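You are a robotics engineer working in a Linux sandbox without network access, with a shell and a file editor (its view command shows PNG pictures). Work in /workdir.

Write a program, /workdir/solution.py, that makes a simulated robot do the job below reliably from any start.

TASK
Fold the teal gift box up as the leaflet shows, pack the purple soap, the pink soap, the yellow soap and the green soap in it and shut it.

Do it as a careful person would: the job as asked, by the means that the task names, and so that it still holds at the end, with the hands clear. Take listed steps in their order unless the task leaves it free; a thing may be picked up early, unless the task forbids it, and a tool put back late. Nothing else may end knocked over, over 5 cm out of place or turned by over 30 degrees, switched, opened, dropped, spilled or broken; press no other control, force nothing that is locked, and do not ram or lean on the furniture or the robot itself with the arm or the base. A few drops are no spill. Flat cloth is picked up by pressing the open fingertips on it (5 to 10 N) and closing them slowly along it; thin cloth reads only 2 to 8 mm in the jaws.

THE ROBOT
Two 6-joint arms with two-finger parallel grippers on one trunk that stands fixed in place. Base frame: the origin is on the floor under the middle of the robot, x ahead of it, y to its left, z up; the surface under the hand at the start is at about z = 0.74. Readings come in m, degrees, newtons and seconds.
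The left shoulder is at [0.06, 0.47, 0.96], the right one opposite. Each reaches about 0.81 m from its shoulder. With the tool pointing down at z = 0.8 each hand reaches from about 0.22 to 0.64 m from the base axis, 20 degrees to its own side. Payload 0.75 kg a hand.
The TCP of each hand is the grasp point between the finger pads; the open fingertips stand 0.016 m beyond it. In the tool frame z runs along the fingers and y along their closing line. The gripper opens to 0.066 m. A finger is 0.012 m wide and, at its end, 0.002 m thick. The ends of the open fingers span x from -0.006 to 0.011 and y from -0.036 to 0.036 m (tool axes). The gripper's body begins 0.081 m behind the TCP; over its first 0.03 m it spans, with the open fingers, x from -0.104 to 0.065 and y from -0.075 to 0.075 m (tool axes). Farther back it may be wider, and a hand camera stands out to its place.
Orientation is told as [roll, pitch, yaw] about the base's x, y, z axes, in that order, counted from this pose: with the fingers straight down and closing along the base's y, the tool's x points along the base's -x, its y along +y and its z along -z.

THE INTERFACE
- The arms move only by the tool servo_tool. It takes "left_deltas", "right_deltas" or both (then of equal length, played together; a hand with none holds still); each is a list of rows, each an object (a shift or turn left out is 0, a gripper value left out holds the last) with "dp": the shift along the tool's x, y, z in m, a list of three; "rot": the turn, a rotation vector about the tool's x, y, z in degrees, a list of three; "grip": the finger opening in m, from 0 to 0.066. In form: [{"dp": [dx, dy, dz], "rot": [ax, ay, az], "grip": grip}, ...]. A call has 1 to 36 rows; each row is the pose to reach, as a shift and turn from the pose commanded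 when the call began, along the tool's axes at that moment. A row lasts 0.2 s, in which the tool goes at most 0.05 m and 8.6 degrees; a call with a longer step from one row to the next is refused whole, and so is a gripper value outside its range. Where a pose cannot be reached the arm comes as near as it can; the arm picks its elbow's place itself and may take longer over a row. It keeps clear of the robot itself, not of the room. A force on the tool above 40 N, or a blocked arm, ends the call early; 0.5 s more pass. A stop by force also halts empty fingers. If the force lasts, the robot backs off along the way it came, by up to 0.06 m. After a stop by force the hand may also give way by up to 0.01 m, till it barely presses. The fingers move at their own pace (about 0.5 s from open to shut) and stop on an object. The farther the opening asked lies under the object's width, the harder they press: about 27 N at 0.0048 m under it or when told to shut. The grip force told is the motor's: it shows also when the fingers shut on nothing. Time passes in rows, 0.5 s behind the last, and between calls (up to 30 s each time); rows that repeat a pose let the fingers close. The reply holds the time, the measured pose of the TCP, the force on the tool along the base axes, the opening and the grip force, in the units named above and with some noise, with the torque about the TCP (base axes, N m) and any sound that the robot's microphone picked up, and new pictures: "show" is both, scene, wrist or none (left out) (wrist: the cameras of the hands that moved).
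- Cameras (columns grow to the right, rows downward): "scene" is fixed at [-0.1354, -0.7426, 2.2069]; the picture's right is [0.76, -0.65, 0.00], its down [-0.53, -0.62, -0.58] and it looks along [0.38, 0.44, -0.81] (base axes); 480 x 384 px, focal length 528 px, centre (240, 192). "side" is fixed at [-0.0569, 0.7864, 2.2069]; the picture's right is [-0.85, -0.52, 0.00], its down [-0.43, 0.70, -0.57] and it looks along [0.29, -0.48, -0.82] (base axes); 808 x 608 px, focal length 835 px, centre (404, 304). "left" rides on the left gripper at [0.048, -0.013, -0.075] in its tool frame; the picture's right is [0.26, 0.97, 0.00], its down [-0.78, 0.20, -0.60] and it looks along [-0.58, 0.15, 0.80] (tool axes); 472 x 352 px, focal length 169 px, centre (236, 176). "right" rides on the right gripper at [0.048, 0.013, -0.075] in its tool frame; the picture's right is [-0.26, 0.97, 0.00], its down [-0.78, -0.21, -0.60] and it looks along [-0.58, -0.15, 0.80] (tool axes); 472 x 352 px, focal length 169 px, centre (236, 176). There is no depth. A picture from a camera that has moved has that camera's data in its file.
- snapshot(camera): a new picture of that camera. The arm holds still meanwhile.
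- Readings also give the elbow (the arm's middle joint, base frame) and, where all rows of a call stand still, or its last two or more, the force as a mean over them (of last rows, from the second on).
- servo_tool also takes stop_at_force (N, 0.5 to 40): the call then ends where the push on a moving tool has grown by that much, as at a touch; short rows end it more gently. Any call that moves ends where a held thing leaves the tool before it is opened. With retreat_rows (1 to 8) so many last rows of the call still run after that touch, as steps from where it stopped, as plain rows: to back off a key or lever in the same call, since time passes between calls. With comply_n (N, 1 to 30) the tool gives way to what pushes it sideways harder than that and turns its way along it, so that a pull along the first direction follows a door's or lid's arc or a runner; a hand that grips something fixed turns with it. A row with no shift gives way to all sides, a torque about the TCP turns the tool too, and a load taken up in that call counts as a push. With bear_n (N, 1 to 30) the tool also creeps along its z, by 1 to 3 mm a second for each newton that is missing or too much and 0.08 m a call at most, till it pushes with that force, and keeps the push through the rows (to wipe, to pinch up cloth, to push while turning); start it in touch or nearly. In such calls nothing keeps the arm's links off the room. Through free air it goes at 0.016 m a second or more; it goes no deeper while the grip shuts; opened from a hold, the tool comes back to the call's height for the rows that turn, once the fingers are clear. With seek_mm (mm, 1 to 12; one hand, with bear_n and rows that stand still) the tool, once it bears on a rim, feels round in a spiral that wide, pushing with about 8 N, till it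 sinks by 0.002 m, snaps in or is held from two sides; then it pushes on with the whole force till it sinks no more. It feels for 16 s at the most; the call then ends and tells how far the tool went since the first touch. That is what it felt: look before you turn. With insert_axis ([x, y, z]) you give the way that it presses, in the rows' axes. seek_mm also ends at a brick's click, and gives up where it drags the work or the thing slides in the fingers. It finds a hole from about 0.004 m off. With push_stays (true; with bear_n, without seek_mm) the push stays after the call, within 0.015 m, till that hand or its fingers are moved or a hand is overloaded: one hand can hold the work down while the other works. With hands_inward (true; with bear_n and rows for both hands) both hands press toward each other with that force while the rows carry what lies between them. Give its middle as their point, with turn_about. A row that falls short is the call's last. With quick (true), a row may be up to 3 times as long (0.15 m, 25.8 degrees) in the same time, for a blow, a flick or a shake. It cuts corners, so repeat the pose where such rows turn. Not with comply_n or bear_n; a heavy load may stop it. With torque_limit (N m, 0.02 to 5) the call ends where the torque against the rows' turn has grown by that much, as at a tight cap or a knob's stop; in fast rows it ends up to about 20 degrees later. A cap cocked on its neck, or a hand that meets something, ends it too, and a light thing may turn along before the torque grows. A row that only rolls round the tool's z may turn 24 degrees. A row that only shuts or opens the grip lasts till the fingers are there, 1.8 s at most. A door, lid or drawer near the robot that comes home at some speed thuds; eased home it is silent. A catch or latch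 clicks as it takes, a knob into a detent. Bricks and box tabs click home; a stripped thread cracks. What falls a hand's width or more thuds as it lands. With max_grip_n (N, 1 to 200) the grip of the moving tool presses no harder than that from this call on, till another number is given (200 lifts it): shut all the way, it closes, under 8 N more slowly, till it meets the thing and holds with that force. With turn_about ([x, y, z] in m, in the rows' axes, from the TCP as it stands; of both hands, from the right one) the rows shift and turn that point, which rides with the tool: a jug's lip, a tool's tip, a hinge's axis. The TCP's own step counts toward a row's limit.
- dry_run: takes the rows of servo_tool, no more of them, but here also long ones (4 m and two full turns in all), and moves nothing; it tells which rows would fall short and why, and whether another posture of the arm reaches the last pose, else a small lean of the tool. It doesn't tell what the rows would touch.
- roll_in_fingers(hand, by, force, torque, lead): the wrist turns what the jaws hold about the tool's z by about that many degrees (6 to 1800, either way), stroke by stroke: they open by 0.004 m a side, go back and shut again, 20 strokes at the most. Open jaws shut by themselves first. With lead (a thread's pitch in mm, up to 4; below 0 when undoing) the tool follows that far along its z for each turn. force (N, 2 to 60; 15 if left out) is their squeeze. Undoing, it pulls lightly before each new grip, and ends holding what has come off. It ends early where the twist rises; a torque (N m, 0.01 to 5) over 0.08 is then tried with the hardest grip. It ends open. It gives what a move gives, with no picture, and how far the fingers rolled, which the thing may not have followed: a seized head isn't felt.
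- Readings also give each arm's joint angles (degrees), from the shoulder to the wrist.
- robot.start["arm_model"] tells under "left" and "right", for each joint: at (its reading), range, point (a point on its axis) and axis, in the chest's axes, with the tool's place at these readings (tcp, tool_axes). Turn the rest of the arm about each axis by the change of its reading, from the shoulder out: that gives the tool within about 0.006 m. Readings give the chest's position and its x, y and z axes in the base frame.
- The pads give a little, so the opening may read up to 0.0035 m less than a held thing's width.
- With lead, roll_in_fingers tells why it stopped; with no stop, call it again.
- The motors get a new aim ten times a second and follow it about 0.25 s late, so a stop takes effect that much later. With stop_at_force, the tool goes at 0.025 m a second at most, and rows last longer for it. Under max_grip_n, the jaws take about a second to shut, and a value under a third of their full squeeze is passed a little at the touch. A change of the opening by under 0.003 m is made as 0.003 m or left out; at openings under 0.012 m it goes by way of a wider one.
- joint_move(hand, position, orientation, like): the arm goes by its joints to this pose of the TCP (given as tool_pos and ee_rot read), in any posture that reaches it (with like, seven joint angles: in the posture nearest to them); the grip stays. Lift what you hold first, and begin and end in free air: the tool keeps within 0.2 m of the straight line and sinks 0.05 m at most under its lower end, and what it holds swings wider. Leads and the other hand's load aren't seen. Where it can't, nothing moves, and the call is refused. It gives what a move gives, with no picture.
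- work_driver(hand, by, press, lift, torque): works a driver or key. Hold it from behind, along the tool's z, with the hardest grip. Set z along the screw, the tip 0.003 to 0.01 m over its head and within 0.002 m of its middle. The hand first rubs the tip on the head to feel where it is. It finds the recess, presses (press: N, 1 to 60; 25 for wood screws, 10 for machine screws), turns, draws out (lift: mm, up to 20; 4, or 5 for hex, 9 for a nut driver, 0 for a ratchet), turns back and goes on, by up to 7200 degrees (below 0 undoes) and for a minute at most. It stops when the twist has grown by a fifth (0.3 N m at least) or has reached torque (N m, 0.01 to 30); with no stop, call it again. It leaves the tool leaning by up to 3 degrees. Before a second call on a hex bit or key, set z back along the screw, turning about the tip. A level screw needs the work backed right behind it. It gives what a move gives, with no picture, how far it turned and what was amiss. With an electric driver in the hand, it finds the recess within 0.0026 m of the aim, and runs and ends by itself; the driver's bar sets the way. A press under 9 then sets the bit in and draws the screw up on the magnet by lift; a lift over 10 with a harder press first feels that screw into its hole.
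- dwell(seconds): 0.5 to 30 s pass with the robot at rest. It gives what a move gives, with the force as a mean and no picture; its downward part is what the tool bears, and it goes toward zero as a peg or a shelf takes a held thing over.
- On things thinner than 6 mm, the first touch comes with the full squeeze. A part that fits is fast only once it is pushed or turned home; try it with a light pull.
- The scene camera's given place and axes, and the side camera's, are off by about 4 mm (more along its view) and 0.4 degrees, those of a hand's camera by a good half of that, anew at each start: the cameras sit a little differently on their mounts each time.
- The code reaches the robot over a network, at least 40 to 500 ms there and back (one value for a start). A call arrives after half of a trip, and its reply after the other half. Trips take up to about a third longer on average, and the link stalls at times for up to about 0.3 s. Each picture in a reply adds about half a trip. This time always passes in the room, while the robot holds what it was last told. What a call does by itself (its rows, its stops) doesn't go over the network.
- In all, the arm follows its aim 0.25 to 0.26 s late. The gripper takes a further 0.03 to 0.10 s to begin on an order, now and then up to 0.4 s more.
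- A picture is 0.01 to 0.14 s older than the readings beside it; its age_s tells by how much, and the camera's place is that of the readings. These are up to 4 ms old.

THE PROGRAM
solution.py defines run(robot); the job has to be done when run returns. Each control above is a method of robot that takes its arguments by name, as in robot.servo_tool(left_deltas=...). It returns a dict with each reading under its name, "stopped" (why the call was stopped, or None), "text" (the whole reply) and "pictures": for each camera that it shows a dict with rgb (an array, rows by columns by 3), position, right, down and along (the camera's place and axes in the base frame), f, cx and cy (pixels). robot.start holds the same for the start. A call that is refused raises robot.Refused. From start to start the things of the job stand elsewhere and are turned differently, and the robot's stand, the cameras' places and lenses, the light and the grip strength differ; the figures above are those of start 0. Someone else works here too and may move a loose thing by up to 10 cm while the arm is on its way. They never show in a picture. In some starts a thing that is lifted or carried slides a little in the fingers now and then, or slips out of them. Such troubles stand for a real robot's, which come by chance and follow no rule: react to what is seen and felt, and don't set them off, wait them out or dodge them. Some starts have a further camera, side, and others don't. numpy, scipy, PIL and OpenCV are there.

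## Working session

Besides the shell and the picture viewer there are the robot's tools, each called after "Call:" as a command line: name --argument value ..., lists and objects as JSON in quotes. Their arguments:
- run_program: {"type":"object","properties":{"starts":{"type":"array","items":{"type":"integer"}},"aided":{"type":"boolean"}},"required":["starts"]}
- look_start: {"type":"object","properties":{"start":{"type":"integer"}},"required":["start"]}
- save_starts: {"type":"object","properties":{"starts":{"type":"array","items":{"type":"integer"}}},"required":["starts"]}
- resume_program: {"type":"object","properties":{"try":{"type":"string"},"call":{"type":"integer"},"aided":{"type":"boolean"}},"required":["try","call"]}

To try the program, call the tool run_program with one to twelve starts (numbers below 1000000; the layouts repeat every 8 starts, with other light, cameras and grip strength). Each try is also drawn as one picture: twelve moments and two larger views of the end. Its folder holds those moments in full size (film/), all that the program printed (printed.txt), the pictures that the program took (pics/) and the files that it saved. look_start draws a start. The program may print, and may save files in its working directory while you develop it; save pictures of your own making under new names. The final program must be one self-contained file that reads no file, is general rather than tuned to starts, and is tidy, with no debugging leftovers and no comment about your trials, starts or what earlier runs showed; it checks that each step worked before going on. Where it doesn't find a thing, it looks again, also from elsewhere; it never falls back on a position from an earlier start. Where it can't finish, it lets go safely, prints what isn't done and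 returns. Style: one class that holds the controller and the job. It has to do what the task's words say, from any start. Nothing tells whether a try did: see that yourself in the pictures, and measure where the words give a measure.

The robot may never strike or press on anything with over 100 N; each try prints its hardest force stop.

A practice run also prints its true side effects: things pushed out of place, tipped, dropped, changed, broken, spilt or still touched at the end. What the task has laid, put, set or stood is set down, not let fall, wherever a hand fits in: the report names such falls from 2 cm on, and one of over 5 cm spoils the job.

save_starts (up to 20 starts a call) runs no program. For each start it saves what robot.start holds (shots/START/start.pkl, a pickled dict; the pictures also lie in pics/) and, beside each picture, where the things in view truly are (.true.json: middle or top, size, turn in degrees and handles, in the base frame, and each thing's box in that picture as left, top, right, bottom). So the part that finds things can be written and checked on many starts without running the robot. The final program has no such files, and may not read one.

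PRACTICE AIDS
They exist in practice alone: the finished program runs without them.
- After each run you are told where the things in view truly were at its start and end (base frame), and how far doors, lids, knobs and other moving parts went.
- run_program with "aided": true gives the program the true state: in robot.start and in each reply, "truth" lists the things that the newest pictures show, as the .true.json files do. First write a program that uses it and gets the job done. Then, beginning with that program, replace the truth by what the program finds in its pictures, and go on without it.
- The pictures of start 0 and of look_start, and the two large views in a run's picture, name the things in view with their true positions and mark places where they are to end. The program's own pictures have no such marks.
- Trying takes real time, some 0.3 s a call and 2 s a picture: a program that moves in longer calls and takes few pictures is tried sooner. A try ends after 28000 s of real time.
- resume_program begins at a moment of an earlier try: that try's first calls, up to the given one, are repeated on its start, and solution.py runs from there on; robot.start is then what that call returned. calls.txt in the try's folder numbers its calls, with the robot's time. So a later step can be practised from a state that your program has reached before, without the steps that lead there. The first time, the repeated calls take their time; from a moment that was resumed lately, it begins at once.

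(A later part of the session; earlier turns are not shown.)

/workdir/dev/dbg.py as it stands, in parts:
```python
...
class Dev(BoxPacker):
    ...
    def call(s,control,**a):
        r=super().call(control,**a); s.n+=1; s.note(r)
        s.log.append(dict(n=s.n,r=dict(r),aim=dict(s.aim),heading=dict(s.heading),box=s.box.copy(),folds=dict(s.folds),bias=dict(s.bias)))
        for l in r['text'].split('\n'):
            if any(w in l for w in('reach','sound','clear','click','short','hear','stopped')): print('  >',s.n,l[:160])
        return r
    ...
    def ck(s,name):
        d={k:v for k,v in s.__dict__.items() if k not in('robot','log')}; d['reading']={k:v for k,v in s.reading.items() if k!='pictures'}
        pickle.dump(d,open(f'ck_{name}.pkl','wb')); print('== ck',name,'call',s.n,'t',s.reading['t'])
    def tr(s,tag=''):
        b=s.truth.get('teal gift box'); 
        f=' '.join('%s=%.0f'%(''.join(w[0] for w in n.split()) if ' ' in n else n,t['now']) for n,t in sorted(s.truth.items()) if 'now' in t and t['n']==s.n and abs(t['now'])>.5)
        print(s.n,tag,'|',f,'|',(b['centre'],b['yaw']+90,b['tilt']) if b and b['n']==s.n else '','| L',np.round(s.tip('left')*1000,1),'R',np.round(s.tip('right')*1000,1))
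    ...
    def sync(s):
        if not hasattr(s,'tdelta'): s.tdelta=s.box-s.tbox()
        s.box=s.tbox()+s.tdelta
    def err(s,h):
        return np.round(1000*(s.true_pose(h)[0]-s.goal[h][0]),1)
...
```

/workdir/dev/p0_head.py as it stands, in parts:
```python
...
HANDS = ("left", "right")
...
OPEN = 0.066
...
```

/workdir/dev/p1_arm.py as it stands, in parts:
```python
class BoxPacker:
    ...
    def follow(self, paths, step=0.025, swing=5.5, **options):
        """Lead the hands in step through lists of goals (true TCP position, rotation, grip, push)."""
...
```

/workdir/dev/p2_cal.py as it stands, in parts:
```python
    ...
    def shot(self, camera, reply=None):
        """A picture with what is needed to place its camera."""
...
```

```bash
cd /workdir/dev; cat p2_cal.py p3_job.py dbg.py mk.sh e3.py
```

```text
    # ---- cameras ----

    @staticmethod
    def nominal_mount(hand):
        sign = SIGN[hand]
        return (np.array([0.0474, -sign * 0.0127, -0.0746]),
                np.array([[sign * 0.2565, 0.9665, 0.0], [-0.7755, sign * 0.2058, -0.5968],
                          [-0.5768, sign * 0.1531, 0.8024]]))

    def shot(self, camera, reply=None):
        """A picture with what is needed to place its camera."""
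        picture = (reply or self.call("snapshot", camera=camera))["pictures"][camera]
        shot = {"camera": camera, "rgb": picture["rgb"], "f": picture["f"],
                "centre": np.array([picture["cx"], picture["cy"]], float),
                "position": np.array(picture["position"]),
                "axes": np.array([picture["right"], picture["down"], picture["along"]])}
        if camera in HANDS:
            shot["joints"] = self.read_joints(camera)
            shot["width"] = self.reading[camera + "_gripper_width"]
        return shot

    def tool_view(self, shot, mount):
        position, axes = self.nominal_mount(shot["camera"])
        return dict(shot, position=position + mount[:3] / 1000, axes=axes @ from_vector(np.radians(mount[3:])).T)

    def view(self, shot, offset=None, error=None):
        """The shot with its camera where it truly was; error is a further shift (mm) and turn (degrees)."""
        hand = shot["camera"]
        position, axes = shot["position"], shot["axes"]
        if hand in HANDS:
            local = self.tool_view(shot, self.mount[hand])
            at, tool = self.links(hand, shot["joints"] + (self.offset[hand] if offset is None else offset))[:2]
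            position, axes = at + tool @ local["position"], local["axes"] @ tool.T
        if error is not None:
            position, axes = position + error[:3] / 1000, axes @ from_vector(np.radians(error[3:])).T
        return dict(shot, position=position, axes=axes)

    def calibrate_mount(self, hand, shots):
        """Find how the hand camera sits on its mount from the outline of the open fingers."""
        points, along, inside = [], [], []
        for sign in (1, -1):
            for (start, end), count in zip(FINGER_EDGES, (24, 4, 20, 6)):
                flip, jaw = np.array([1, sign, 1]), shots[0]["width"] / 2 * Y
                points += [(start + part * (end - start) + jaw) * flip for part in np.linspace(0, 1, count)]
                along += [(end - start) * flip * 0.01] * count
                inside += [(np.array([0, 0.006, min(-0.01, start[2] - 0.005)]) + jaw) * flip] * count
        points, along, inside = np.array(points), np.array(along), np.array(inside)

        def outline(mount):
            view = self.tool_view(shots[0], mount)
            pixels = project(view, points)
            normals = (project(view, points + along) - pixels) @ [[0, 1], [-1, 0]]
            normals *= np.sign(((pixels - project(view, inside)) * normals).sum(1))[:, None]
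            return pixels, normals / np.linalg.norm(normals, axis=1)[:, None]

        mount = np.zeros(6)
        for reach in (16, 10, 5, 3, 2):
            pixels, normals = outline(mount)
            offsets = np.arange(-reach - 3, reach + 3.01, 0.25)
            found = []
            for shot in shots:
                light = profiles(shot["rgb"] @ np.float32([0.3, 0.59, 0.11]), pixels, normals, offsets)
                rise = np.nan_to_num(light[:, 16:-8] - light[:, 8:-16]) * (light[:, :-24] < 90)
                height, place = peaks(rise, offsets[12:-12])
                found.append((pixels + place[:, None] * normals, height > 20))

            def residuals(trial):
                at, across = outline(trial)
                gaps = [((target - at) * across).sum(1)[good] for target, good in found]
                return np.r_[soften(np.concatenate(gaps) / 0.5, max(reach / 3, 1)), trial / [2, 2, 2, 0.25, 0.25, 0.25]]

            mount = least_squares(residuals, mount).x
        self.mount[hand] = mount

    # ---- the flat blank ----

    @staticmethod
    def colours(rgb):
        """How teal and how much like bare wood each pixel is."""
        red, green, blue = np.moveaxis(rgb.astype(np.float32), 2, 0)
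        total = red + green + blue + 30
        teal = (np.minimum(green, blue) - red - 1.5 * np.maximum(green - blue - 0.04 * total, 0)) / total
        return teal, np.minimum((red - blue) / total, (red - 70) / 300)

    @staticmethod
    def blank_distance():
        """Signed distance to the flat blank's outline on a 1 mm grid about the box frame's origin."""
        mask = np.zeros((1000, 1000), np.uint8)
        for *_, outline in PANELS.values():
            cv2.fillPoly(mask, [np.round((np.array(outline)[:, ::-1] + 0.5) * 16000).astype(np.int32)], 1, shift=4)
        mask = cv2.morphologyEx(mask, cv2.MORPH_CLOSE, np.ones((5, 5), np.uint8))
        return (cv2.distanceTransform(1 - mask, cv2.DIST_L2, 5) - cv2.distanceTransform(mask, cv2.DIST_L2, 5)) / 1000

    def find_blank(self, shots):
        """The blank's rough place: where it covers the most teal and the least wood in the fixed cameras."""
        cell, height = 0.004, self.box[2]
        grid = np.stack(np.meshgrid(np.arange(0, 0.9, cell), np.arange(-0.6, 0.6, cell), [height], indexing="ij"), -1)
        score = 0
        for shot in shots:
            teal, wood = self.colours(shot["rgb"])
            pixels = project(shot, grid[:, :, 0]).astype(np.float32) - 0.5
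            vote = (teal > 0.06).astype(np.float32) - (wood > 0.08)
            score = score + cv2.remap(vote, pixels[..., 0], pixels[..., 1], cv2.INTER_LINEAR)
        distance = self.blank_distance()
        local = np.stack(np.meshgrid(*[np.arange(-75, 76) * cell] * 2, indexing="ij"), -1)
        best = (-np.inf, None)
        for yaw in range(-90, 91, 2):
            index = np.round(local @ turn(Z, yaw)[:2, :2] * 1000 + 500).astype(int)
            gap = distance[index[..., 0], index[..., 1]]
            pattern = ((gap < 0) - 1.0 * ((gap >= 0) & (gap < 0.015))).astype(np.float32)
            match = cv2.filter2D(score, -1, pattern, borderType=cv2.BORDER_CONSTANT) / (gap < 0).sum()
            if match.max() > best[0]:
                best = (match.max(), np.r_[grid[np.unravel_index(match.argmax(), match.shape)][0], yaw])
        return best[1] if best[0] > 0.35 else None

    def rough_offsets(self, hand, shots):
        """Joint offsets that lay the border between teal and wood roughly on the blank's outline."""
        distance = self.blank_distance()
        axes, origin = self.box_frame()
        borders = []
        for shot in shots:
            teal, wood = self.colours(shot["rgb"])
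            near_wood = cv2.dilate((wood > 0.08).astype(np.uint8), np.ones((5, 5), np.uint8)) > 0
            pixels = np.argwhere((teal > 0.06) & near_wood)[::8, ::-1] + 0.5
            spots = on_level(self.view(shot), pixels, origin[2] + CARD)
            borders.append(pixels[np.linalg.norm(spots - origin, axis=1) < 0.33])

        def residuals(offset, scale):
            gaps = []
            for shot, pixels in zip(shots, borders):
                local = (on_level(self.view(shot, offset), pixels, origin[2] + CARD) - origin) @ axes
                gaps.append(map_coordinates(distance, local[:, :2].T * 1000 + 500, order=1, mode="nearest"))
            return np.r_[soften(np.concatenate(gaps) / 0.01, scale), offset / [1, 1, 1, 3, 3, 3]]

        for scale in (3, 1, 0.4):
            self.offset[hand] = least_squares(residuals, self.offset[hand], args=(scale,), diff_step=None).x

    @staticmethod
    def blank_rim():
        """Points round the flat blank's outer edge, and their outward normals."""
        distance = BoxPacker.blank_distance()
        points, normals = [], []
        for *_, outline in PANELS.values():
            for start, end in zip(np.array(outline), np.roll(outline, -1, 0)):
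                length = np.linalg.norm(end - start)
                along = (end - start) / length
                normal = np.array([-along[1], along[0]])
                for point in start + np.arange(0.003, length - 0.002, 0.004)[:, None] * along:
                    on_tab = point[0] < -0.14 and 0.04 < abs(point[1]) < 0.082
                    if not on_tab and distance[tuple(np.round((point + 0.004 * normal) * 1000 + 500).astype(int))] > 0.002:
                        points.append([*point, 0])
                        normals.append([*normal, 0])
        return np.array(points), np.array(normals)

    def rim_edges(self, view, rim, reach):
        """The rim points that are seen against the table, the pixels where they are, and the edge normals."""
        axes, origin = self.box_frame()
        local, outward = rim[0].copy(), rim[1] @ axes.T
        facing = ((view["position"] - origin - local @ axes.T) * outward).sum(1) > 0
        local[:, 2] = np.where(facing, 0, CARD)
        points = origin + local @ axes.T
        pixels = project(view, points)
        normals = (project(view, points + np.cross(outward, Z) * 0.001) - pixels) @ [[0, 1], [-1, 0]]
        normals *= np.sign(((project(view, points + outward * 0.001) - pixels) * normals).sum(1))[:, None]
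        normals /= np.linalg.norm(normals, axis=1)[:, None] + 1e-12
        offsets = np.arange(-reach - 4, reach + 4.01, 0.5)
        teal = profiles(self.colours(view["rgb"])[0], pixels, normals, offsets)
        red = profiles(view["rgb"][..., 0].astype(np.float32), pixels, normals, offsets)
        rise = np.nan_to_num(red[:, 10:-6] - red[:, 6:-10]) * (teal[:, :-16] > 0.05) * (red[:, 16:] > 80)
        height, place = peaks(rise, offsets[8:-8])
        good = height > 20
        return local[good], (pixels + place[:, None] * normals)[good], normals[good]

    def calibrate_arms(self, shots):
        """Fit the blank's place and both arms' joint offsets to its outline in the hand pictures."""
        rim = self.blank_rim()
        start = self.box.copy()
        errors = np.zeros((len(shots), 6))
        spread = np.r_[[1.0, 1.0, 1.0, 3, 3, 3] * 2, 0.01, 0.01, 0.003, 2.0, np.tile([1.2] * 3 + [0.25] * 3, len(shots))]
        for reach in (10, 6, 3, 2):
            edges = [self.rim_edges(self.view(shot, error=error), rim, reach) for shot, error in zip(shots, errors)]

            def gaps(values, index):
                shot, (local, pixels, normals) = shots[index], edges[index]
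                box = start + values[12:16]
                offset = values[:6] if shot["camera"] == "left" else values[6:12]
                view = self.view(shot, offset, values[16 + 6 * index:22 + 6 * index])
                return ((project(view, box[:3] + local @ turn(Z, box[3]).T) - pixels) * normals).sum(1)

            values = np.r_[self.offset["left"], self.offset["right"], self.box - start, errors.ravel()]
            for _ in range(4):
                normal, slope = np.diag(spread ** -2.0), values / spread ** 2
                for index, shot in enumerate(shots):
                    first = 6 * HANDS.index(shot["camera"])
                    used = np.r_[first:first + 6, 12:16, 16 + 6 * index:22 + 6 * index]
                    gap = gaps(values, index)
                    nudges = np.diag(spread)[used] * 1e-3
                    jacobian = np.stack([(gaps(values + nudge, index) - gap) / nudge.max() for nudge in nudges], 1)
                    weight = 1 / (1 + (gap / (reach / 4)) ** 2) / 0.7 ** 2
                    normal[np.ix_(used, used)] += jacobian.T @ (jacobian * weight[:, None])
                    slope[used] += jacobian.T @ (gap * weight)
                values = values - np.linalg.solve(normal, slope)
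            self.offset = {"left": values[:6], "right": values[6:12]}
            self.box, errors = start + values[12:16], values[16:].reshape(-1, 6)
        self.report("calibration", self.offset, self.box, [len(e[0]) for e in edges], np.sqrt((errors ** 2).mean(0)))
        return errors

    def report(self, *items):
        pass

    # ---- the job ----

    def home(self, hand):
        return np.array([0.30, SIGN[hand] * 0.36, 0.93]), turn(Z, -SIGN[hand] * 45) @ DOWN, OPEN, np.zeros(3)

    def survey(self):
        self.box[2] = 0.74
        self.follow({hand: [self.home(hand)] for hand in HANDS}, free=True)
        fixed = [self.shot(camera) for camera in ("scene", "side") if camera in self.robot.start["pictures"]]
        self.box = self.find_blank(fixed)
        self.report("rough", self.box)
        shots = []
        for tip, yaw, lean, toward in (((0, 0.15, 0.11), -90, 0, 90), ((-0.1, 0.13, 0.07), -45, 0, 90),
                                       ((0.07, 0.15, 0.07), -135, 15, 135), ((-0.08, 0.12, 0.07), 0, 30, 90),
                                       ((0, 0.16, 0.06), -90, 35, 90)):
            reply = self.follow({hand: [self.pose(hand, tip, yaw, lean, toward)] for hand in HANDS},
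                                hold=2, show="wrist", free=True)
            shots += [self.shot(hand, reply) for hand in HANDS]
        for hand in HANDS:
            own = [shot for shot in shots if shot["camera"] == hand]
            self.calibrate_mount(hand, own)
            self.rough_offsets(hand, own)
        self.report("mount", self.mount, self.offset)
        self.calibrate_arms(shots)
        for hand in HANDS:
            self.rebase(hand)


import pickle, base64, traceback, time
np.set_printoptions(precision=4,suppress=True,linewidth=220)
SHORT={'left side':'left side','right side':'right side','front wall':'front','wall top':'top','inner wall':'inner','back wall':'back','lid':'lid','left lid wing':'left wing','right lid wing':'right wing'}
class Dev(BoxPacker):
    def boot(s,state=None):
        s.log=[]; s.n=0; s.truth={}
        if state:
            d=pickle.loads(base64.b64decode(state)); s.__dict__.update(d)
            s.reading=dict(s.reading,**{k:v for k,v in s.robot.start.items()})
            if 'goal' not in d:
                s.goal={}; [s.rebase(h) for h in HANDS]
        s.note(s.robot.start)
    def note(s,r):
        for t in r.get('truth',[]):
            n=t['name'].replace('teal gift box ',''); s.truth[SHORT.get(n,n)]=dict(t,n=s.n)
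    def call(s,control,**a):
        r=super().call(control,**a); s.n+=1; s.note(r)
        s.log.append(dict(n=s.n,r=dict(r),aim=dict(s.aim),heading=dict(s.heading),box=s.box.copy(),folds=dict(s.folds),bias=dict(s.bias)))
        for l in r['text'].split('\n'):
            if any(w in l for w in('reach','sound','clear','click','short','hear','stopped')): print('  >',s.n,l[:160])
        return r
    def report(s,*a): print(s.n,*a)
    def ck(s,name):
        d={k:v for k,v in s.__dict__.items() if k not in('robot','log')}; d['reading']={k:v for k,v in s.reading.items() if k!='pictures'}
        pickle.dump(d,open(f'ck_{name}.pkl','wb')); print('== ck',name,'call',s.n,'t',s.reading['t'])
    def tr(s,tag=''):
        b=s.truth.get('teal gift box'); 
        f=' '.join('%s=%.0f'%(''.join(w[0] for w in n.split()) if ' ' in n else n,t['now']) for n,t in sorted(s.truth.items()) if 'now' in t and t['n']==s.n and abs(t['now'])>.5)
        print(s.n,tag,'|',f,'|',(b['centre'],b['yaw']+90,b['tilt']) if b and b['n']==s.n else '','| L',np.round(s.tip('left')*1000,1),'R',np.round(s.tip('right')*1000,1))
    def tbox(s):
        A=[[0,0,0]];B=[s.truth['teal gift box']['centre']]
        T=panel_poses({n:t['now'] for n,t in s.truth.items() if 'now' in t})
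        mid={'front ear':.1327,'back ear':.1327}
        for n,t in s.truth.items():
            if n in PANELS and t['n']==s.truth['teal gift box']['n'] and n in('left side','right side','front','back'):
                A.append([*PANELS[n][1],0]);B.append(t['pivot'])
        A=np.array(A)[:,:2];B=np.array(B)[:,:2];a=A-A.mean(0);b=B-B.mean(0)
        yaw=np.degrees(np.arctan2((a[:,0]*b[:,1]-a[:,1]*b[:,0]).sum(),(a*b).sum())) if len(A)>2 else s.truth['teal gift box']['yaw']+90
        return np.r_[B.mean(0)-turn(Z,yaw)[:2,:2]@A.mean(0),.74,yaw]
    def sync(s):
        if not hasattr(s,'tdelta'): s.tdelta=s.box-s.tbox()
        s.box=s.tbox()+s.tdelta
    def err(s,h):
        return np.round(1000*(s.true_pose(h)[0]-s.goal[h][0]),1)
def run(robot):
    if STATE:
        s=Dev.__new__(Dev); s.robot=robot
    else: s=Dev(robot)
    s.boot(STATE)
    try: main(s)
    except Exception: print(traceback.format_exc()[-900:])
    pickle.dump(dict(log=s.log,offset=s.offset,mount=s.mount,chain=s.chain,lag_data=s.lag_data),open('log.pkl','wb'))
#!/bin/bash
# usage: mk.sh experiment.py [checkpoint.pkl]
cd /workdir
cat dev/p[0-9]_*.py dev/dbg.py $1 > solution.py
if [ -n "$2" ]; then echo "STATE='$(base64 -w0 $2)'" >> solution.py; python3 -c "import pickle;print('resume at call',pickle.load(open('$2','rb'))['n'])"; else echo "STATE=None" >> solution.py; fi
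python3 -m py_compile solution.py
def main(s):
    P=s.pose; s.sync()
    for lean,F,top,n in((12,4,30,3),(12,8,30,3),(45,8,30,3),(12,8,60,5)):
        s.sync()
        s.follow({'right':[P('right',(0,.03,.03),-90,10)],'left':[P('left',(0,.16,.02),0,lean,grip=.03,finger=1)]},free=True)
        s.follow({'right':[P('right',(0,.03,.004),-90,10),P('right',(0,.03,.004),-90,10,push=(0,0,-14))],'left':[P('left',(0,.157,.003),0,lean,finger=1),P('left',(0,.157,0.0),0,lean,finger=1,push=(0,0,-1))]})
        def at(a,r,f=0,dz=0): 
            d=np.array([0,np.cos(np.radians(a)),np.sin(np.radians(a))])
            return P('left',np.array([0,.1114,0])+r*d,0,lean+a*.6*(lean<40),finger=1,push=-f*d+dz*Z)
        H=lambda f:P('right',(0,.03,.004),-90,10,push=(0,-f*.7,-14))
        s.follow({'left':[at(0,.0414,0,-1),at(0,.0414,F,-1.5)],'right':[H(0),H(F)]},step=.003); s.tr('in %d %d'%(lean,F)); print(s.tip('left',1))
        s.follow({'left':[at(a,.0414,F) for a in np.arange(1,n+1)*top/n]},step=.03,swing=8,hold=0); s.tr(top); print(s.tip('left',1))
        s.follow({'left':[at(top,.0414),at(top,.05),at(20,.06)],'right':[H(0)]},step=.005); s.tr('off')
        if s.truth['left side']['now']>5: break
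    s.shot('left');s.shot('side'); s.ck('a')
```

```bash
cd /workdir; ls start0/pics runs/009_start5 runs/009_start5/pics runs/009_start5/film; cat runs/009_start5/printed.txt | head -60; python3 -c "
import json
d=json.load(open('start0/pics/000_scene.true.json')) if __import__('os').path.exists('start0/pics/000_scene.true.json') else None
print(d)
"; ls shots/5 shots/5/pics
```

```text
runs/009_start5:
calls.txt
ck_a.pkl
film
film.png
log.pkl
pics
printed.txt
solution.py

runs/009_start5/film:
00_24s.png
01_29s.png
02_37s.png
03_43s.png
04_48s.png
05_55s.png
06_55s.png
07_60s.png
08_67s.png
09_72s.png
10_80s.png
11_81s.png

runs/009_start5/pics:
013_left.json
013_left.png
013_right.json
013_right.png
043_left.json
043_left.png
044_side.json
044_side.png

start0/pics:
000_left.json
000_left.png
000_right.json
000_right.png
000_scene.json
000_scene.png
000_side.json
000_side.png
11 in 12 4 |  | ([0.402, 0.03, 0.741], 3.0, 0) | L [ -0.  136.7   3.9] R [ 0.9 31.1  3.5]
[0.     0.1519 0.0006]
12 30 | ls=1 | ([0.402, 0.03, 0.741], 3.0, 0) | L [ -7.5 126.6  27.5] R [ 0.7 30.4  3.5]
[-0.0072  0.1398  0.0199]
13 off | ls=1 | ([0.402, 0.03, 0.741], 3.0, 0) | L [  0.  154.9  26.2] R [ 0.9 30.7  3.2]
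16 in 12 8 | ls=1 | ([0.398, 0.008, 0.742], 6.0, 0) | L [-14.1 118.    5.2] R [-16.7  14.6   4.1]
[-0.0137  0.1327  0.0018]
17 30 | ls=1 | ([0.398, 0.007, 0.742], 6.0, 0) | L [-16.9 117.8  26.6] R [-21.7  10.6   4.2]
[-0.0164  0.1308  0.019 ]
18 off | ls=1 | ([0.398, 0.006, 0.741], 6.0, 0) | L [ -0.9 154.5  26. ] R [-20.6  13.9   3.3]
21 in 45 8 | ls=1 | ([0.407, -0.01, 0.742], 6.0, 0) | L [-17.2 123.9  15. ] R [-21.3   9.1   4.2]
[-0.0168  0.1345  0.0041]
22 30 | ls=1 | ([0.407, -0.01, 0.742], 6.0, 0) | L [-16.2 122.9  30.6] R [-21.1   9.3   4.1]
[-0.0158  0.1335  0.0198]
23 off | ls=1 | ([0.408, -0.011, 0.741], 6.0, 0) | L [ -1.  157.2  30.2] R [-19.3  12.5   3.5]
26 in 12 8 | ls=1 | ([0.418, -0.025, 0.742], 7.0, 0) | L [-14.6 117.3   7.6] R [-14.2  15.    4.2]
[-0.0142  0.132   0.0041]
27 60 | ls=1 | ([0.418, -0.025, 0.742], 7.0, 0) | L [-12.1 118.9  39.4] R [-21.3   8.4   4.2]
[-0.0118  0.1294  0.0284]
28 off | ls=1 | ([0.419, -0.026, 0.741], 7.0, 0) | L [ -0.1 154.2  26.5] R [-17.2  13.5   3. ]
== ck a call 30 t 80.2
None
shots/5:
pics
start.pkl

shots/5/pics:
000_left.json
000_left.png
000_left.true.json
000_right.json
000_right.png
000_right.true.json
000_scene.json
000_scene.png
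000_scene.true.json
000_side.json
000_side.png
000_side.true.json
```

View /workdir/start0/pics/000_side.png

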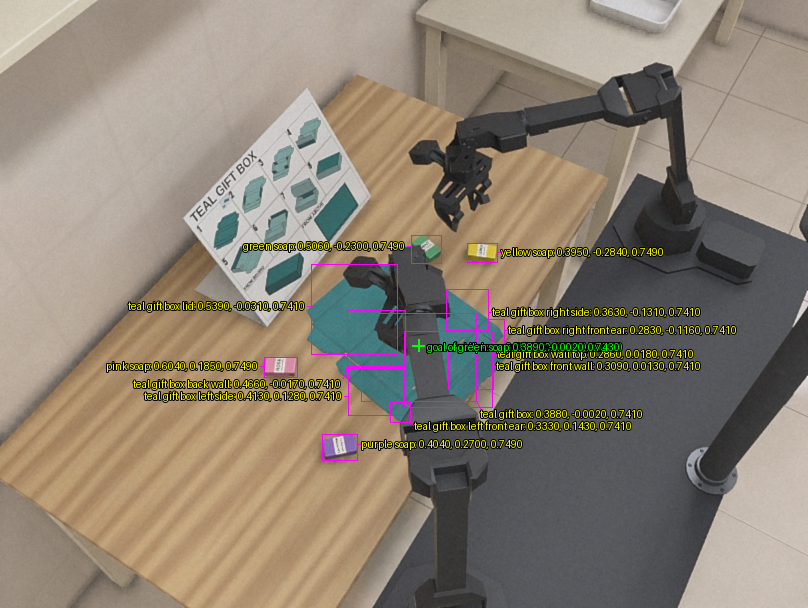

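```bash
cd /workdir; cat > dev/e5.py <<'EOF'
def main(s):
    P=s.pose; s.sync()
    s.follow({h:[P(h,(-.02,.08,.03),-90,10,grip=OPEN)] for h in HANDS},free=True)
    s.follow({h:[P(h,(-.02,.08,.004),-90,10),P(h,(-.02,.08,.004),-90,10,push=(0,0,-5))] for h in HANDS}); s.tr('press')
    s.box=np.array([.265,0,s.box[2],0])
    s.follow({h:[P(h,(-.02,.08,.004),-90,10,push=(-1.5,0,-5))] for h in HANDS},step=.015); s.tr('drag')
    s.follow({h:[P(h,(-.02,.08,.004),-90,10),P(h,(-.02,.08,.03),-90,10)] for h in HANDS}); s.tr('up')
    s.sync(); print(s.box)
    s.shot('side'); s.shot('scene'); s.shot('left')
    s.ck('slid')
EOF
dev/mk.sh dev/e5.py runs/004_start5/ck_cal.pkl
```

```text
resume at call 8
```

Call:
resume_program --try "004_start5" --call 8 --aided true

```text
start 5: the program ran to its end; ended at 40 s after 7 calls; force stops 0; side effects: none; picture: runs/010_start5/film.png
truly, at the start (base frame, m): teal gift box middle [0.403, 0.03, 0.741], turned -87.0 degrees; purple soap middle [0.4, 0.305, 0.749], turned -98.0 degrees; teal gift box inside top [0.404, 0.03, 0.743], turned -87.0 degrees; pink soap middle [0.583, 0.272, 0.749], turned -66.0 degrees; yellow soap middle [0.308, -0.215, 0.749], turned -73.0 degrees; green soap middle [0.587, -0.198, 0.749], turned -85.0 degrees; teal gift box right front ear middle [0.329, -0.106, 0.741], turned to 0.0 degrees (shut 90.0, open 0.0); teal gift box right side middle [0.41, -0.102, 0.741], turned to 0.0 degrees (shut 90.0, open 0.0); teal gift box left side middle [0.395, 0.162, 0.741], turned to 0.0 degrees (shut 90.0, open 0.0); teal gift box left front ear middle [0.314, 0.157, 0.741], turned to 0.0 degrees (shut 90.0, open 0.0); teal gift box front wall middle [0.323, 0.025, 0.741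], turned to -0.0 degrees (shut 90.0, open 0.0); teal gift box wall top middle [0.299, 0.024, 0.741], turned to -0.0 degrees (shut 90.0, open 0.0); teal gift box left back ear middle [0.474, 0.166, 0.741], turned to 0.0 degrees (shut 90.0, open 0.0); teal gift box right back ear middle [0.489, -0.097, 0.741], turned to 0.0 degrees (shut 90.0, open 0.0); teal gift box inner wall middle [0.276, 0.023, 0.741], turned to -0.0 degrees (shut 90.0, open 0.0); teal gift box back wall middle [0.482, 0.034, 0.741], turned to -0.0 degrees (shut 90.0, open 0.0)
truly, at the end (base frame, m): teal gift box middle [0.322, -0.003, 0.742], turned -99.0 degrees; purple soap middle [0.4, 0.305, 0.749], turned -98.0 degrees; teal gift box inside top [0.324, -0.003, 0.743], turned -99.0 degrees; pink soap middle [0.583, 0.272, 0.749], turned -66.0 degrees; yellow soap middle [0.308, -0.215, 0.749], turned -73.0 degrees; green soap middle [0.587, -0.198, 0.749], turned -85.0 degrees; teal gift box left front ear middle [0.263, 0.141, 0.742], turned to 0.1 degrees (shut 90.0, open 0.0); teal gift box right front ear middle [0.22, -0.12, 0.742], turned to 0.1 degrees (shut 90.0, open 0.0); teal gift box right side middle [0.301, -0.133, 0.742], turned to 0.1 degrees (shut 90.0, open 0.0); teal gift box left side middle [0.343, 0.128, 0.742], turned to 0.0 degrees (shut 90.0, open 0.0); teal gift box front wall middle [0.243, 0.01, 0.741], turned to -0.8 degrees (shut 90.0, open 0.0); teal gift box wall top middle [0.22, 0.014, 0.741], turned to 0.0 degrees (shut 90.0, open 0.0); teal gift box inner wall middle [0.197, 0.018, 0.741], turned to 0.0 degrees (shut 90.0, open 0.0); teal gift box right back ear middle [0.379, -0.146, 0.742], turned to 0.0 degrees (shut 90.0, open 0.0); teal gift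 box back wall middle [0.401, -0.016, 0.742], turned to 0.0 degrees (shut 90.0, open 0.0); teal gift box left back ear middle [0.421, 0.115, 0.742], turned to 0.0 degrees (shut 90.0, open 0.0)
truly, parts that move: teal gift box right front ear turns from 90 (shut) to 0 (open) degrees: 0 at the start, 0 to 0.1 on the way, 0.1 at the end; teal gift box right side turns from 90 (shut) to 0 (open) degrees: 0 at the start, 0 to 0.1 on the way, 0.1 at the end; teal gift box left side turns from 90 (shut) to 0 (open) degrees: 0 at the start, 0 to 0 on the way, 0 at the end; teal gift box left front ear turns from 90 (shut) to 0 (open) degrees: 0 at the start, 0 to 0.1 on the way, 0.1 at the end; teal gift box front wall turns from 90 (shut) to 0 (open) degrees: -0 at the start, -0.9 to -0 on the way, -0.8 at the end; teal gift box wall top turns from 90 (shut) to 0 (open) degrees: -0 at the start, -0 to -0 on the way, 0 at the end; teal gift box left back ear turns from 90 (shut) to 0 (open) degrees: 0 at the start, 0 to 0 on the way, 0 at the end; teal gift box right back ear turns from 90 (shut) to 0 (open) degrees: 0 at the start, 0 to 0 on the way, 0 at the end
10 press |  | ([0.403, 0.03, 0.742], 3.0, 0) | L [-9.4 90.8  3.9] R [-9.3 93.9  3.4]
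11 drag | front=-1 | ([0.323, -0.002, 0.742], -9.0, 0) | L [-4.9 94.   3.3] R [-1.5 94.2  3.8]
12 up | front=-1 | ([0.322, -0.003, 0.742], -9.0, 0) | L [-5.8 95.4 25.1] R [-5.1 94.2 25.6]
[ 0.3173 -0.0082  0.7409 -9.6746]
== ck slid call 15 t 38.7
```

View /workdir/runs/010_start5/film.png

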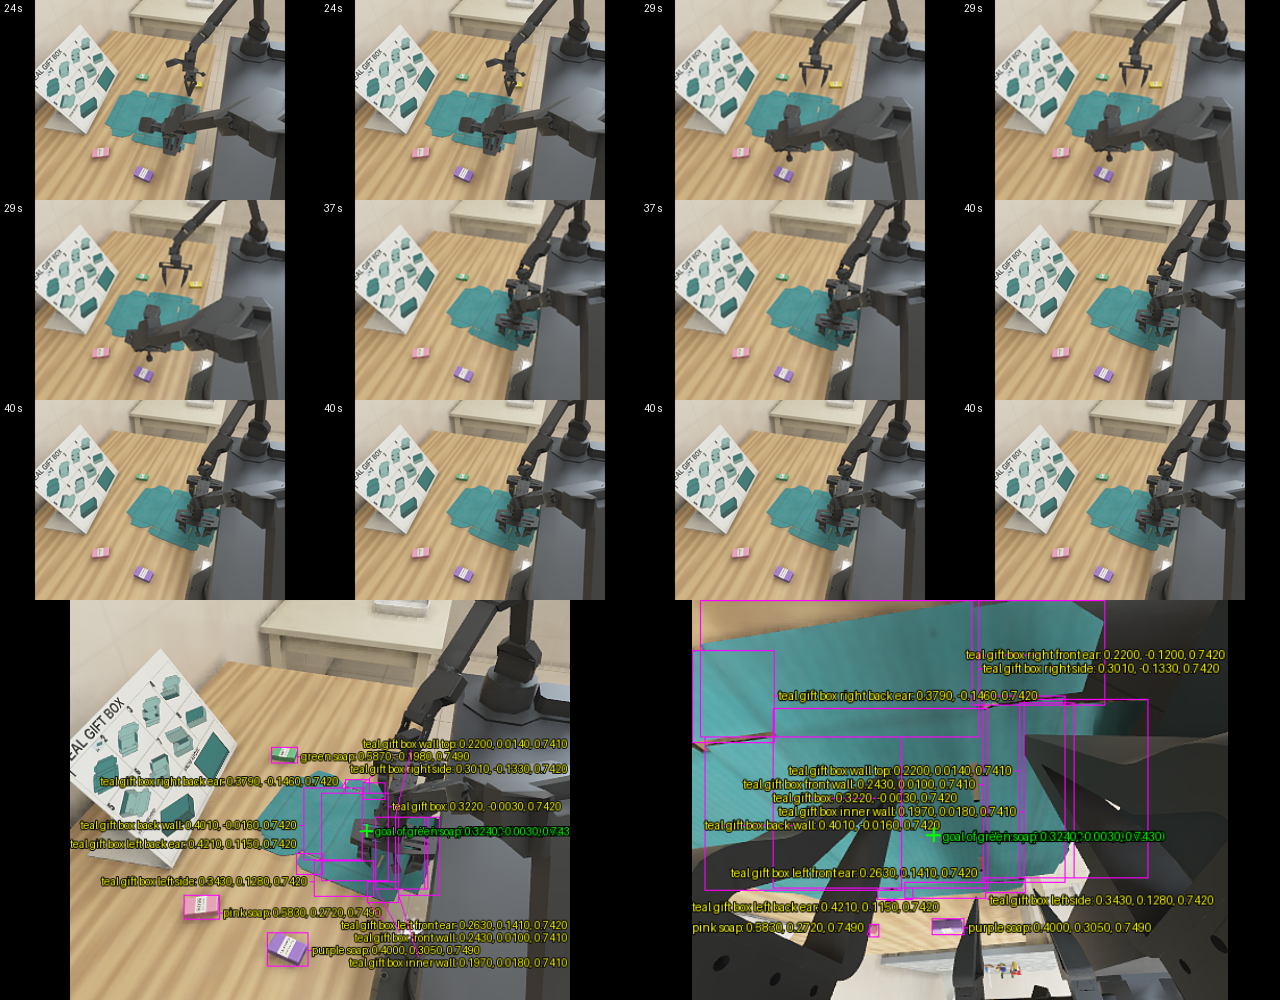

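```bash
cd /workdir; cat runs/010_start5/calls.txt | cut -c1-200; ls runs/010_start5/pics; python3 -c "
import pickle
d=pickle.load(open('runs/010_start5/log.pkl','rb'))
for l in d['log'][:3]: print(l['r']['text'][:900]); print()
"
```

```text
1 3.2 s servo_tool
2 3.6 s snapshot
3 4.1 s snapshot
4 8.5 s servo_tool
5 11.9 s servo_tool
6 17.0 s servo_tool
7 23.9 s servo_tool
8 28.9 s servo_tool
9 31.4 s servo_tool
10 33.5 s servo_tool
11 36.6 s servo_tool
12 38.7 s servo_tool
13 39.1 s snapshot
14 39.6 s snapshot
15 40.1 s snapshot
013_left.json
013_left.png
013_right.json
013_right.png
020_side.json
020_side.png
021_scene.json
021_scene.png
022_left.json
022_left.png
t: 31.4
left_tool_pos: [0.3864, 0.1244, 0.7874]
left_ee_rot: [-0.3, -9.6, -86.3]
left_contact_force: [-9.2, 15.0, 2.7]
left_moment: [-1.31, -0.11, 0.06]
left_gripper_width: 0.0659
left_grip_force: 0.0
left_joint angles: [43.9, 34.4, 0.0, 94.8, 9.5, 44.4, -49.0]
left_elbow: [0.2181, 0.319, 1.1741]
right_tool_pos: [0.3951, -0.0635, 0.7892]
right_ee_rot: [2.0, -12.5, 85.5]
right_contact_force: [-11.5, -18.9, 3.5]
right_moment: [1.26, -0.19, 0.07]
right_gripper_width: 0.0659
right_grip_force: 0.0
right_joint angles: [46.9, 41.5, 0.0, 81.0, 12.3, 49.6, -46.3]
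right_elbow: [0.2259, -0.292, 1.145]
left joints allow a turn about the tool's z of: [120.0, -220.0]
right joints allow a turn about the tool's z of: [220.0, -130.0]
chest position: [0.0, -0.0001, 0.96]
chest axes: [[1.0, 0.0, 0.0], [0.0, 1.0, 0.0], [0.0, 0.0, 1.0]]

t: 33.5
left_tool_pos: [0.3873, 0.1232, 0.762]
left_ee_rot: [-0.3, -9.9, -85.9]
left_contact_force: [-0.8, 10.5, 10.8]
left_moment: [-1.97, -0.12, -0.11]
left_gripper_width: 0.0659
left_grip_force: 0.1
left_joint angles: [43.8, 37.6, 0.0, 94.9, 10.4, 40.8, -49.6]
left_elbow: [0.226, 0.3109, 1.161]
right_tool_pos: [0.3965, -0.0647, 0.7643]
right_ee_rot: [1.9, -12.3, 85.0]
right_contact_force: [-1.1, -8.7, 9.8]
right_moment: [0.3, 0.25, 0.26]
right_gripper_width: 0.0659
right_grip_force: 0.2
right_joint angles: [46.9, 44.3, 0.0, 81.1, 12.5, 46.8, -46.3]
right_elbow: [0.232, -0.2859, 1.133]
left joints allow a turn about the tool's z of: [120.0, -220.0]
right joints allow a turn about the tool's z of: [220.0, -130.0]
chest position: [-0.0002, -0.0, 0.96]
chest axes: [[1.0, 0.0, 0.0002], [0.0, 1.0, -0.0001], [-0.0002, 0.0001, 1.0]]

t: 36.6
left_tool_pos: [0.2641, 0.1012, 0.7612]
left_ee_rot: [-0.1, -9.0, -88.0]
left_contact_force: [9.0, 5.7, 3.1]
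left_moment: [-1.89, 0.33, 0.1]
left_gripper_width: 0.0659
left_grip_force: 0.1
left_joint angles: [58.9, 30.2, 0.0, 110.1, 8.3, 32.2, -35.9]
left_elbow: [0.164, 0.297, 1.189]
right_tool_pos: [0.2662, -0.0898, 0.7638]
right_ee_rot: [1.6, -11.6, 81.4]
right_contact_force: [10.8, -5.0, 3.7]
right_moment: [1.11, 0.26, 0.44]
right_gripper_width: 0.0651
right_grip_force: 0.0
right_joint angles: [58.8, 30.5, 0.0, 109.3, 11.7, 30.7, -32.4]
right_elbow: [0.165, -0.2958, 1.1879]
left joints allow a turn about the tool's z of: [0.0, -10.0]
right joints allow a turn about the tool's z of: [0.0, -10.0]
chest position: [0.0, -0.0001, 0.96]
chest axes: [[1.0, 0.0, 0.0], [0.0, 1.0, 0.0], [0.0, 0.0, 1.0]]
```

```bash
cd /workdir; cat > dev/e5.py <<'EOF'
def main(s):
    P=s.pose; s.sync()
    s.follow({h:[P(h,(-.0,.095,.03),-90,22,grip=OPEN)] for h in HANDS},free=True)
    s.follow({h:[P(h,(-.0,.095,.004),-90,22),P(h,(-.0,.095,.004),-90,22,push=(0,0,-5))] for h in HANDS}); s.tr('press')
    s.box=np.array([.265,0,s.box[2],0])
    s.follow({h:[P(h,(-.0,.095,.004),-90,22,push=(-1.5,0,-5))] for h in HANDS},step=.015); s.tr('drag')
    s.follow({h:[P(h,(-.0,.095,.004),-90,22),P(h,(-.0,.095,.03),-90,22)] for h in HANDS}); s.tr('up')
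    s.sync(); print(s.box)
    s.shot('side'); s.shot('scene'); s.shot('left')
    s.ck('slid')
EOF
dev/mk.sh dev/e5.py runs/004_start5/ck_cal.pkl
```

```text
resume at call 8
```

Call:
resume_program --try "004_start5" --call 8 --aided true

```text
start 5: the program ran to its end; ended at 40 s after 7 calls; force stops 0; side effects: none; picture: runs/011_start5/film.png
truly, at the start (base frame, m): teal gift box middle [0.403, 0.03, 0.741], turned -87.0 degrees; purple soap middle [0.4, 0.305, 0.749], turned -98.0 degrees; teal gift box inside top [0.404, 0.03, 0.743], turned -87.0 degrees; pink soap middle [0.583, 0.272, 0.749], turned -66.0 degrees; yellow soap middle [0.308, -0.215, 0.749], turned -73.0 degrees; green soap middle [0.587, -0.198, 0.749], turned -85.0 degrees; teal gift box right front ear middle [0.329, -0.106, 0.741], turned to 0.0 degrees (shut 90.0, open 0.0); teal gift box right side middle [0.41, -0.102, 0.741], turned to 0.0 degrees (shut 90.0, open 0.0); teal gift box left side middle [0.395, 0.162, 0.741], turned to 0.0 degrees (shut 90.0, open 0.0); teal gift box left front ear middle [0.314, 0.157, 0.741], turned to 0.0 degrees (shut 90.0, open 0.0); teal gift box front wall middle [0.323, 0.025, 0.741], turned to -0.0 degrees (shut 90.0, open 0.0); teal gift box wall top middle [0.299, 0.024, 0.741], turned to -0.0 degrees (shut 90.0, open 0.0); teal gift box left back ear middle [0.474, 0.166, 0.741], turned to 0.0 degrees (shut 90.0, open 0.0); teal gift box right back ear middle [0.489, -0.097, 0.741], turned to 0.0 degrees (shut 90.0, open 0.0); teal gift box inner wall middle [0.276, 0.023, 0.741], turned to -0.0 degrees (shut 90.0, open 0.0); teal gift box back wall middle [0.482, 0.034, 0.741], turned to -0.0 degrees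 (shut 90.0, open 0.0)
truly, at the end (base frame, m): teal gift box middle [0.319, 0.011, 0.742], turned -90.0 degrees; purple soap middle [0.4, 0.305, 0.749], turned -98.0 degrees; teal gift box inside top [0.321, 0.011, 0.743], turned -90.0 degrees; pink soap middle [0.583, 0.272, 0.749], turned -66.0 degrees; yellow soap middle [0.308, -0.215, 0.749], turned -73.0 degrees; green soap middle [0.587, -0.198, 0.749], turned -85.0 degrees; teal gift box right front ear middle [0.238, -0.122, 0.742], turned to 0.0 degrees (shut 90.0, open 0.0); teal gift box left front ear middle [0.237, 0.142, 0.742], turned to 0.0 degrees (shut 90.0, open 0.0); teal gift box right side middle [0.32, -0.122, 0.742], turned to 0.0 degrees (shut 90.0, open 0.0); teal gift box left side middle [0.318, 0.143, 0.742], turned to 0.0 degrees (shut 90.0, open 0.0); teal gift box front wall middle [0.239, 0.01, 0.741], turned to -1.0 degrees (shut 90.0, open 0.0); teal gift box wall top middle [0.215, 0.01, 0.741], turned to 0.0 degrees (shut 90.0, open 0.0); teal gift box inner wall middle [0.192, 0.01, 0.741], turned to 0.0 degrees (shut 90.0, open 0.0); teal gift box right back ear middle [0.399, -0.121, 0.742], turned to 0.1 degrees (shut 90.0, open 0.0); teal gift box left back ear middle [0.398, 0.143, 0.742], turned to 0.1 degrees (shut 90.0, open 0.0); teal gift box back wall middle [0.399, 0.011, 0.742], turned to 0.1 degrees (shut 90.0, open 0.0)
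truly, parts that move: teal gift box right front ear turns from 90 (shut) to 0 (open) degrees: 0 at the start, 0 to 0 on the way, 0 at the end; teal gift box right side turns from 90 (shut) to 0 (open) degrees: 0 at the start, 0 to 0 on the way, 0 at the end; teal gift box left side turns from 90 (shut) to 0 (open) degrees: 0 at the start, 0 to 0 on the way, 0 at the end; teal gift box left front ear turns from 90 (shut) to 0 (open) degrees: 0 at the start, 0 to 0 on the way, 0 at the end; teal gift box front wall turns from 90 (shut) to 0 (open) degrees: -0 at the start, -1 to -0 on the way, -1 at the end; teal gift box wall top turns from 90 (shut) to 0 (open) degrees: -0 at the start, -0 to -0 on the way, 0 at the end; teal gift box left back ear turns from 90 (shut) to 0 (open) degrees: 0 at the start, 0 to 0.1 on the way, 0.1 at the end; teal gift box right back ear turns from 90 (shut) to 0 (open) degrees: 0 at the start, 0 to 0.1 on the way, 0.1 at the end
10 press |  | ([0.403, 0.03, 0.741], 3.0, 0) | L [-0.5 96.3  4.4] R [-0.7 95.   4.9]
11 drag | front=-1 | ([0.32, 0.01, 0.742], 0.0, 0) | L [ 1.5 97.8  4.7] R [ 1.3 95.7  5.5]
12 up | front=-1 | ([0.319, 0.011, 0.742], 0.0, 0) | L [ 2.3 96.4 29.7] R [ 0.5 96.7 28.5]
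[ 0.3145  0.0052  0.7409 -0.0723]
== ck slid call 15 t 38.6
```

```bash
cd /workdir; cat > dev/e6.py <<'EOF'
def main(s):
    P=s.pose; s.sync()
    s.follow({h:[P(h,(.03,.165,.03),0,15,grip=0)] for h in HANDS},free=True)
    s.follow({h:[P(h,(.03,.162,.0),0,15),P(h,(.03,.162,.0),0,15,push=(0,0,-1.5)),P(h,(.03,.1548,.0),0,15,push=(0,0,-1.5)),P(h,(.03,.1548,.0),0,15,push=(0,-3,-1))] for h in HANDS},step=.01); s.tr('press')
    s.box=np.array([.26,0,s.box[2],0])
    s.follow({h:[P(h,(.03,.1548,.0),0,15,push=(0,-3,-1))] for h in HANDS},step=.015); s.tr('drag')
    s.follow({h:[P(h,(.03,.1548,.0),0,15),P(h,(.03,.165,.005),0,15),P(h,(.03,.165,.03),0,15)] for h in HANDS}); s.tr('up')
    s.sync(); print(s.box)
    s.ck('slid')
    s.follow({'right':[P('right',(.015,.0,.03),-90,15,grip=.04)],'left':[P('left',(-.04,.19,.02),0,45,grip=0)]},free=True)
    s.follow({'right':[P('right',(.015,.0,.004),-90,15),P('right',(.015,.0,.004),-90,15,push=(0,0,-6))],'left':[P('left',(-.04,.18,-.012),0,45)]}); s.tr('hold')
    s.shot('left')
    s.follow({'left':[P('left',(-.04,.143,-.012),0,45)]},step=.01); s.tr('under')
    def at(a,r=.03):
        a=np.radians(a); return P('left',(-.04,.1114+r*np.cos(a)+.004*np.sin(a),.0015+r*np.sin(a)-.004*np.cos(a)),0,45)
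    last=0
    for top in (20,40,60,90,110,130):
        s.follow({'left':[at(a) for a in np.arange(last,top+1,10)]},step=.01); s.tr('to %d'%top); print(s.err('left'))
        if top==90: s.shot('left'); s.shot('side')
        last=max(top-50,0)
        s.follow({'left':[at(a) for a in np.arange(top,last-1,-10)]},step=.01); s.tr('   back')
    s.call('dwell',seconds=10); s.tr('wait')
    s.ck('a')
EOF
dev/mk.sh dev/e6.py runs/011_start5/ck_slid.pkl
```

```text
resume at call 15
```

Call:
resume_program --try "011_start5" --call 15 --aided true

```text
start 5: the program ran to its end; ended at 55 s after 5 calls; force stops 0; side effects: none; picture: runs/012_start5/film.png
truly, at the start (base frame, m): teal gift box middle [0.403, 0.03, 0.741], turned -87.0 degrees; purple soap middle [0.4, 0.305, 0.749], turned -98.0 degrees; teal gift box inside top [0.404, 0.03, 0.743], turned -87.0 degrees; pink soap middle [0.583, 0.272, 0.749], turned -66.0 degrees; yellow soap middle [0.308, -0.215, 0.749], turned -73.0 degrees; green soap middle [0.587, -0.198, 0.749], turned -85.0 degrees; teal gift box right front ear middle [0.329, -0.106, 0.741], turned to 0.0 degrees (shut 90.0, open 0.0); teal gift box right side middle [0.41, -0.102, 0.741], turned to 0.0 degrees (shut 90.0, open 0.0); teal gift box left side middle [0.395, 0.162, 0.741], turned to 0.0 degrees (shut 90.0, open 0.0); teal gift box left front ear middle [0.314, 0.157, 0.741], turned to 0.0 degrees (shut 90.0, open 0.0); teal gift box front wall middle [0.323, 0.025, 0.741], turned to -0.0 degrees (shut 90.0, open 0.0); teal gift box wall top middle [0.299, 0.024, 0.741], turned to -0.0 degrees (shut 90.0, open 0.0); teal gift box left back ear middle [0.474, 0.166, 0.741], turned to 0.0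 degrees (shut 90.0, open 0.0); teal gift box right back ear middle [0.489, -0.097, 0.741], turned to 0.0 degrees (shut 90.0, open 0.0); teal gift box inner wall middle [0.276, 0.023, 0.741], turned to -0.0 degrees (shut 90.0, open 0.0); teal gift box back wall middle [0.482, 0.034, 0.741], turned to -0.0 degrees (shut 90.0, open 0.0)
truly, at the end (base frame, m): teal gift box middle [0.266, 0.005, 0.742], turned -89.0 degrees; purple soap middle [0.4, 0.305, 0.749], turned -98.0 degrees; teal gift box inside top [0.267, 0.005, 0.743], turned -89.0 degrees; pink soap middle [0.583, 0.272, 0.749], turned -66.0 degrees; yellow soap middle [0.308, -0.215, 0.749], turned -73.0 degrees; green soap middle [0.587, -0.198, 0.749], turned -85.0 degrees; teal gift box left side middle [0.264, 0.137, 0.742], turned to -0.0 degrees (shut 90.0, open 0.0); teal gift box back wall middle [0.345, 0.006, 0.742], turned to -0.0 degrees (shut 90.0, open 0.0); teal gift box left front ear middle [0.183, 0.136, 0.742], turned to 0.0 degrees (shut 90.0, open 0.0); teal gift box front wall middle [0.186, 0.004, 0.741], turned to -1.0 degrees (shut 90.0, open 0.0); teal gift box right side middle [0.267, -0.127, 0.742], turned to -0.0 degrees (shut 90.0, open 0.0); teal gift box wall top middle [0.162, 0.004, 0.741], turned to 0.0 degrees (shut 90.0, open 0.0); teal gift box left back ear middle [0.343, 0.138, 0.742], turned to 0.1 degrees (shut 90.0, open 0.0); teal gift box right back ear middle [0.346, -0.126, 0.742], turned to 0.1 degrees (shut 90.0, open 0.0); teal gift box lid middle [0.42, 0.007, 0.742], turned to 0.0 degrees (shut 90.0, open 0.0); teal gift box inner wall middle [0.139, 0.004, 0.74], turned to 0.0 degrees (shut 90.0, open 0.0)
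truly, parts that move: teal gift box right front ear turns from 90 (shut) to 0 (open) degrees: 0 at the start, 0 to 0 on the way, 0 at the end; teal gift box right side turns from 90 (shut) to 0 (open) degrees: 0 at the start, 0 to 0 on the way, -0 at the end; teal gift box left side turns from 90 (shut) to 0 (open) degrees: 0 at the start, 0 to 0 on the way, -0 at the end; teal gift box left front ear turns from 90 (shut) to 0 (open) degrees: 0 at the start, 0 to 0 on the way, 0 at the end; teal gift box front wall turns from 90 (shut) to 0 (open) degrees: -0 at the start, -1 to -0 on the way, -1 at the end; teal gift box wall top turns from 90 (shut) to 0 (open) degrees: -0 at the start, -0 to -0 on the way, 0 at the end; teal gift box left back ear turns from 90 (shut) to 0 (open) degrees: 0 at the start, 0 to 0.1 on the way, 0.1 at the end; teal gift box right back ear turns from 90 (shut) to 0 (open) degrees: 0 at the start, 0 to 0.1 on the way, 0.1 at the end
17 press | front=-1 | ([0.319, 0.01, 0.742], 0.0, 0) | L [ 29.4 154.2   0.5] R [ 30.3 152.8   2.1]
18 drag | front=-1 | ([0.266, 0.005, 0.742], 1.0, 0) | L [ 29.8 154.7  -0.6] R [ 30.7 153.1   0.1]
19 up | front=-1 | ([0.266, 0.005, 0.742], 1.0, 0) | L [ 32.  165.1  30.9] R [ 30.5 164.9  29.7]
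[ 0.2609 -0.      0.7409  0.3274]
== ck slid call 19 t 51.3
  > 20 left hand out of reach, approached as far as the arm can: row 15 (row 15: the arm would meet the robot's body; short by 0.003 m and 1.0 degrees)
Traceback (most recent call last):
  File "solution.py", line 621, in run
    try: main(s)
         ~~~~^^^
  File "solution.py", line 633, in main
    s.follow({'right':[P('right',(.015,.0,.03),-90,15,grip=.04)],'left':[P('left',(-.04,.19,.02),0,45,grip=0)]},free=True)
    ~~~~~~~~^^^^^^^^^^^^^^^^^^^^^^^^^^^^^^^^^^^^^^^^^^^^^^^^^^^^^^^^^^^^^^^^^^^^^^^^^^^^^^^^^^^^^^^^^^^^^^^^^^^^^^^^^^^^^^
  File "solution.py", line 304, in follow
    return self.play(tracks, **options)
           ~~~~~~~~~^^^^^^^^^^^^^^^^^^^
  File "solution.py", line 261, in play
    raise Trouble("the arm was stopped: " + str(reply["stopped"] or "out of reach"))
<run_path>.Trouble: the arm was stopped: out of reach
```

```bash
cd /workdir; cat > dev/e6.py <<'EOF'
def main(s):
    P=s.pose; s.sync(); x=-.033; T=75
    s.follow({'right':[P('right',(.015,.0,.03),-90,15,grip=.04)],'left':[P('left',(x,.19,.02),-15,45,T,grip=0)]},free=True)
    s.follow({'right':[P('right',(.015,.0,.004),-90,15),P('right',(.015,.0,.004),-90,15,push=(0,0,-6))],'left':[P('left',(x,.18,-.010),-15,45,T)]}); s.tr('hold')
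    s.shot('left')
    s.follow({'left':[P('left',(x,.143,-.010),-15,45,T)]},step=.01); s.tr('under')
    def at(a,r=.03):
        a=np.radians(a); return P('left',(x,.1114+r*np.cos(a)+.004*np.sin(a),.0015+r*np.sin(a)-.004*np.cos(a)),-15,45,T)
    last=0
    for top in (20,40,60,90,110,130):
        s.follow({'left':[at(a) for a in np.arange(last,top+1,10)]},step=.01); s.tr('to %d'%top); print(s.err('left'))
        if top==90: s.shot('left'); s.shot('side')
        last=max(top-50,0)
        s.follow({'left':[at(a) for a in np.arange(top,last-1,-10)]},step=.01); s.tr('   back')
    s.call('dwell',seconds=10); s.tr('wait')
    s.ck('a')
EOF
dev/mk.sh dev/e6.py runs/012_start5/ck_slid.pkl
```

```text
resume at call 19
```

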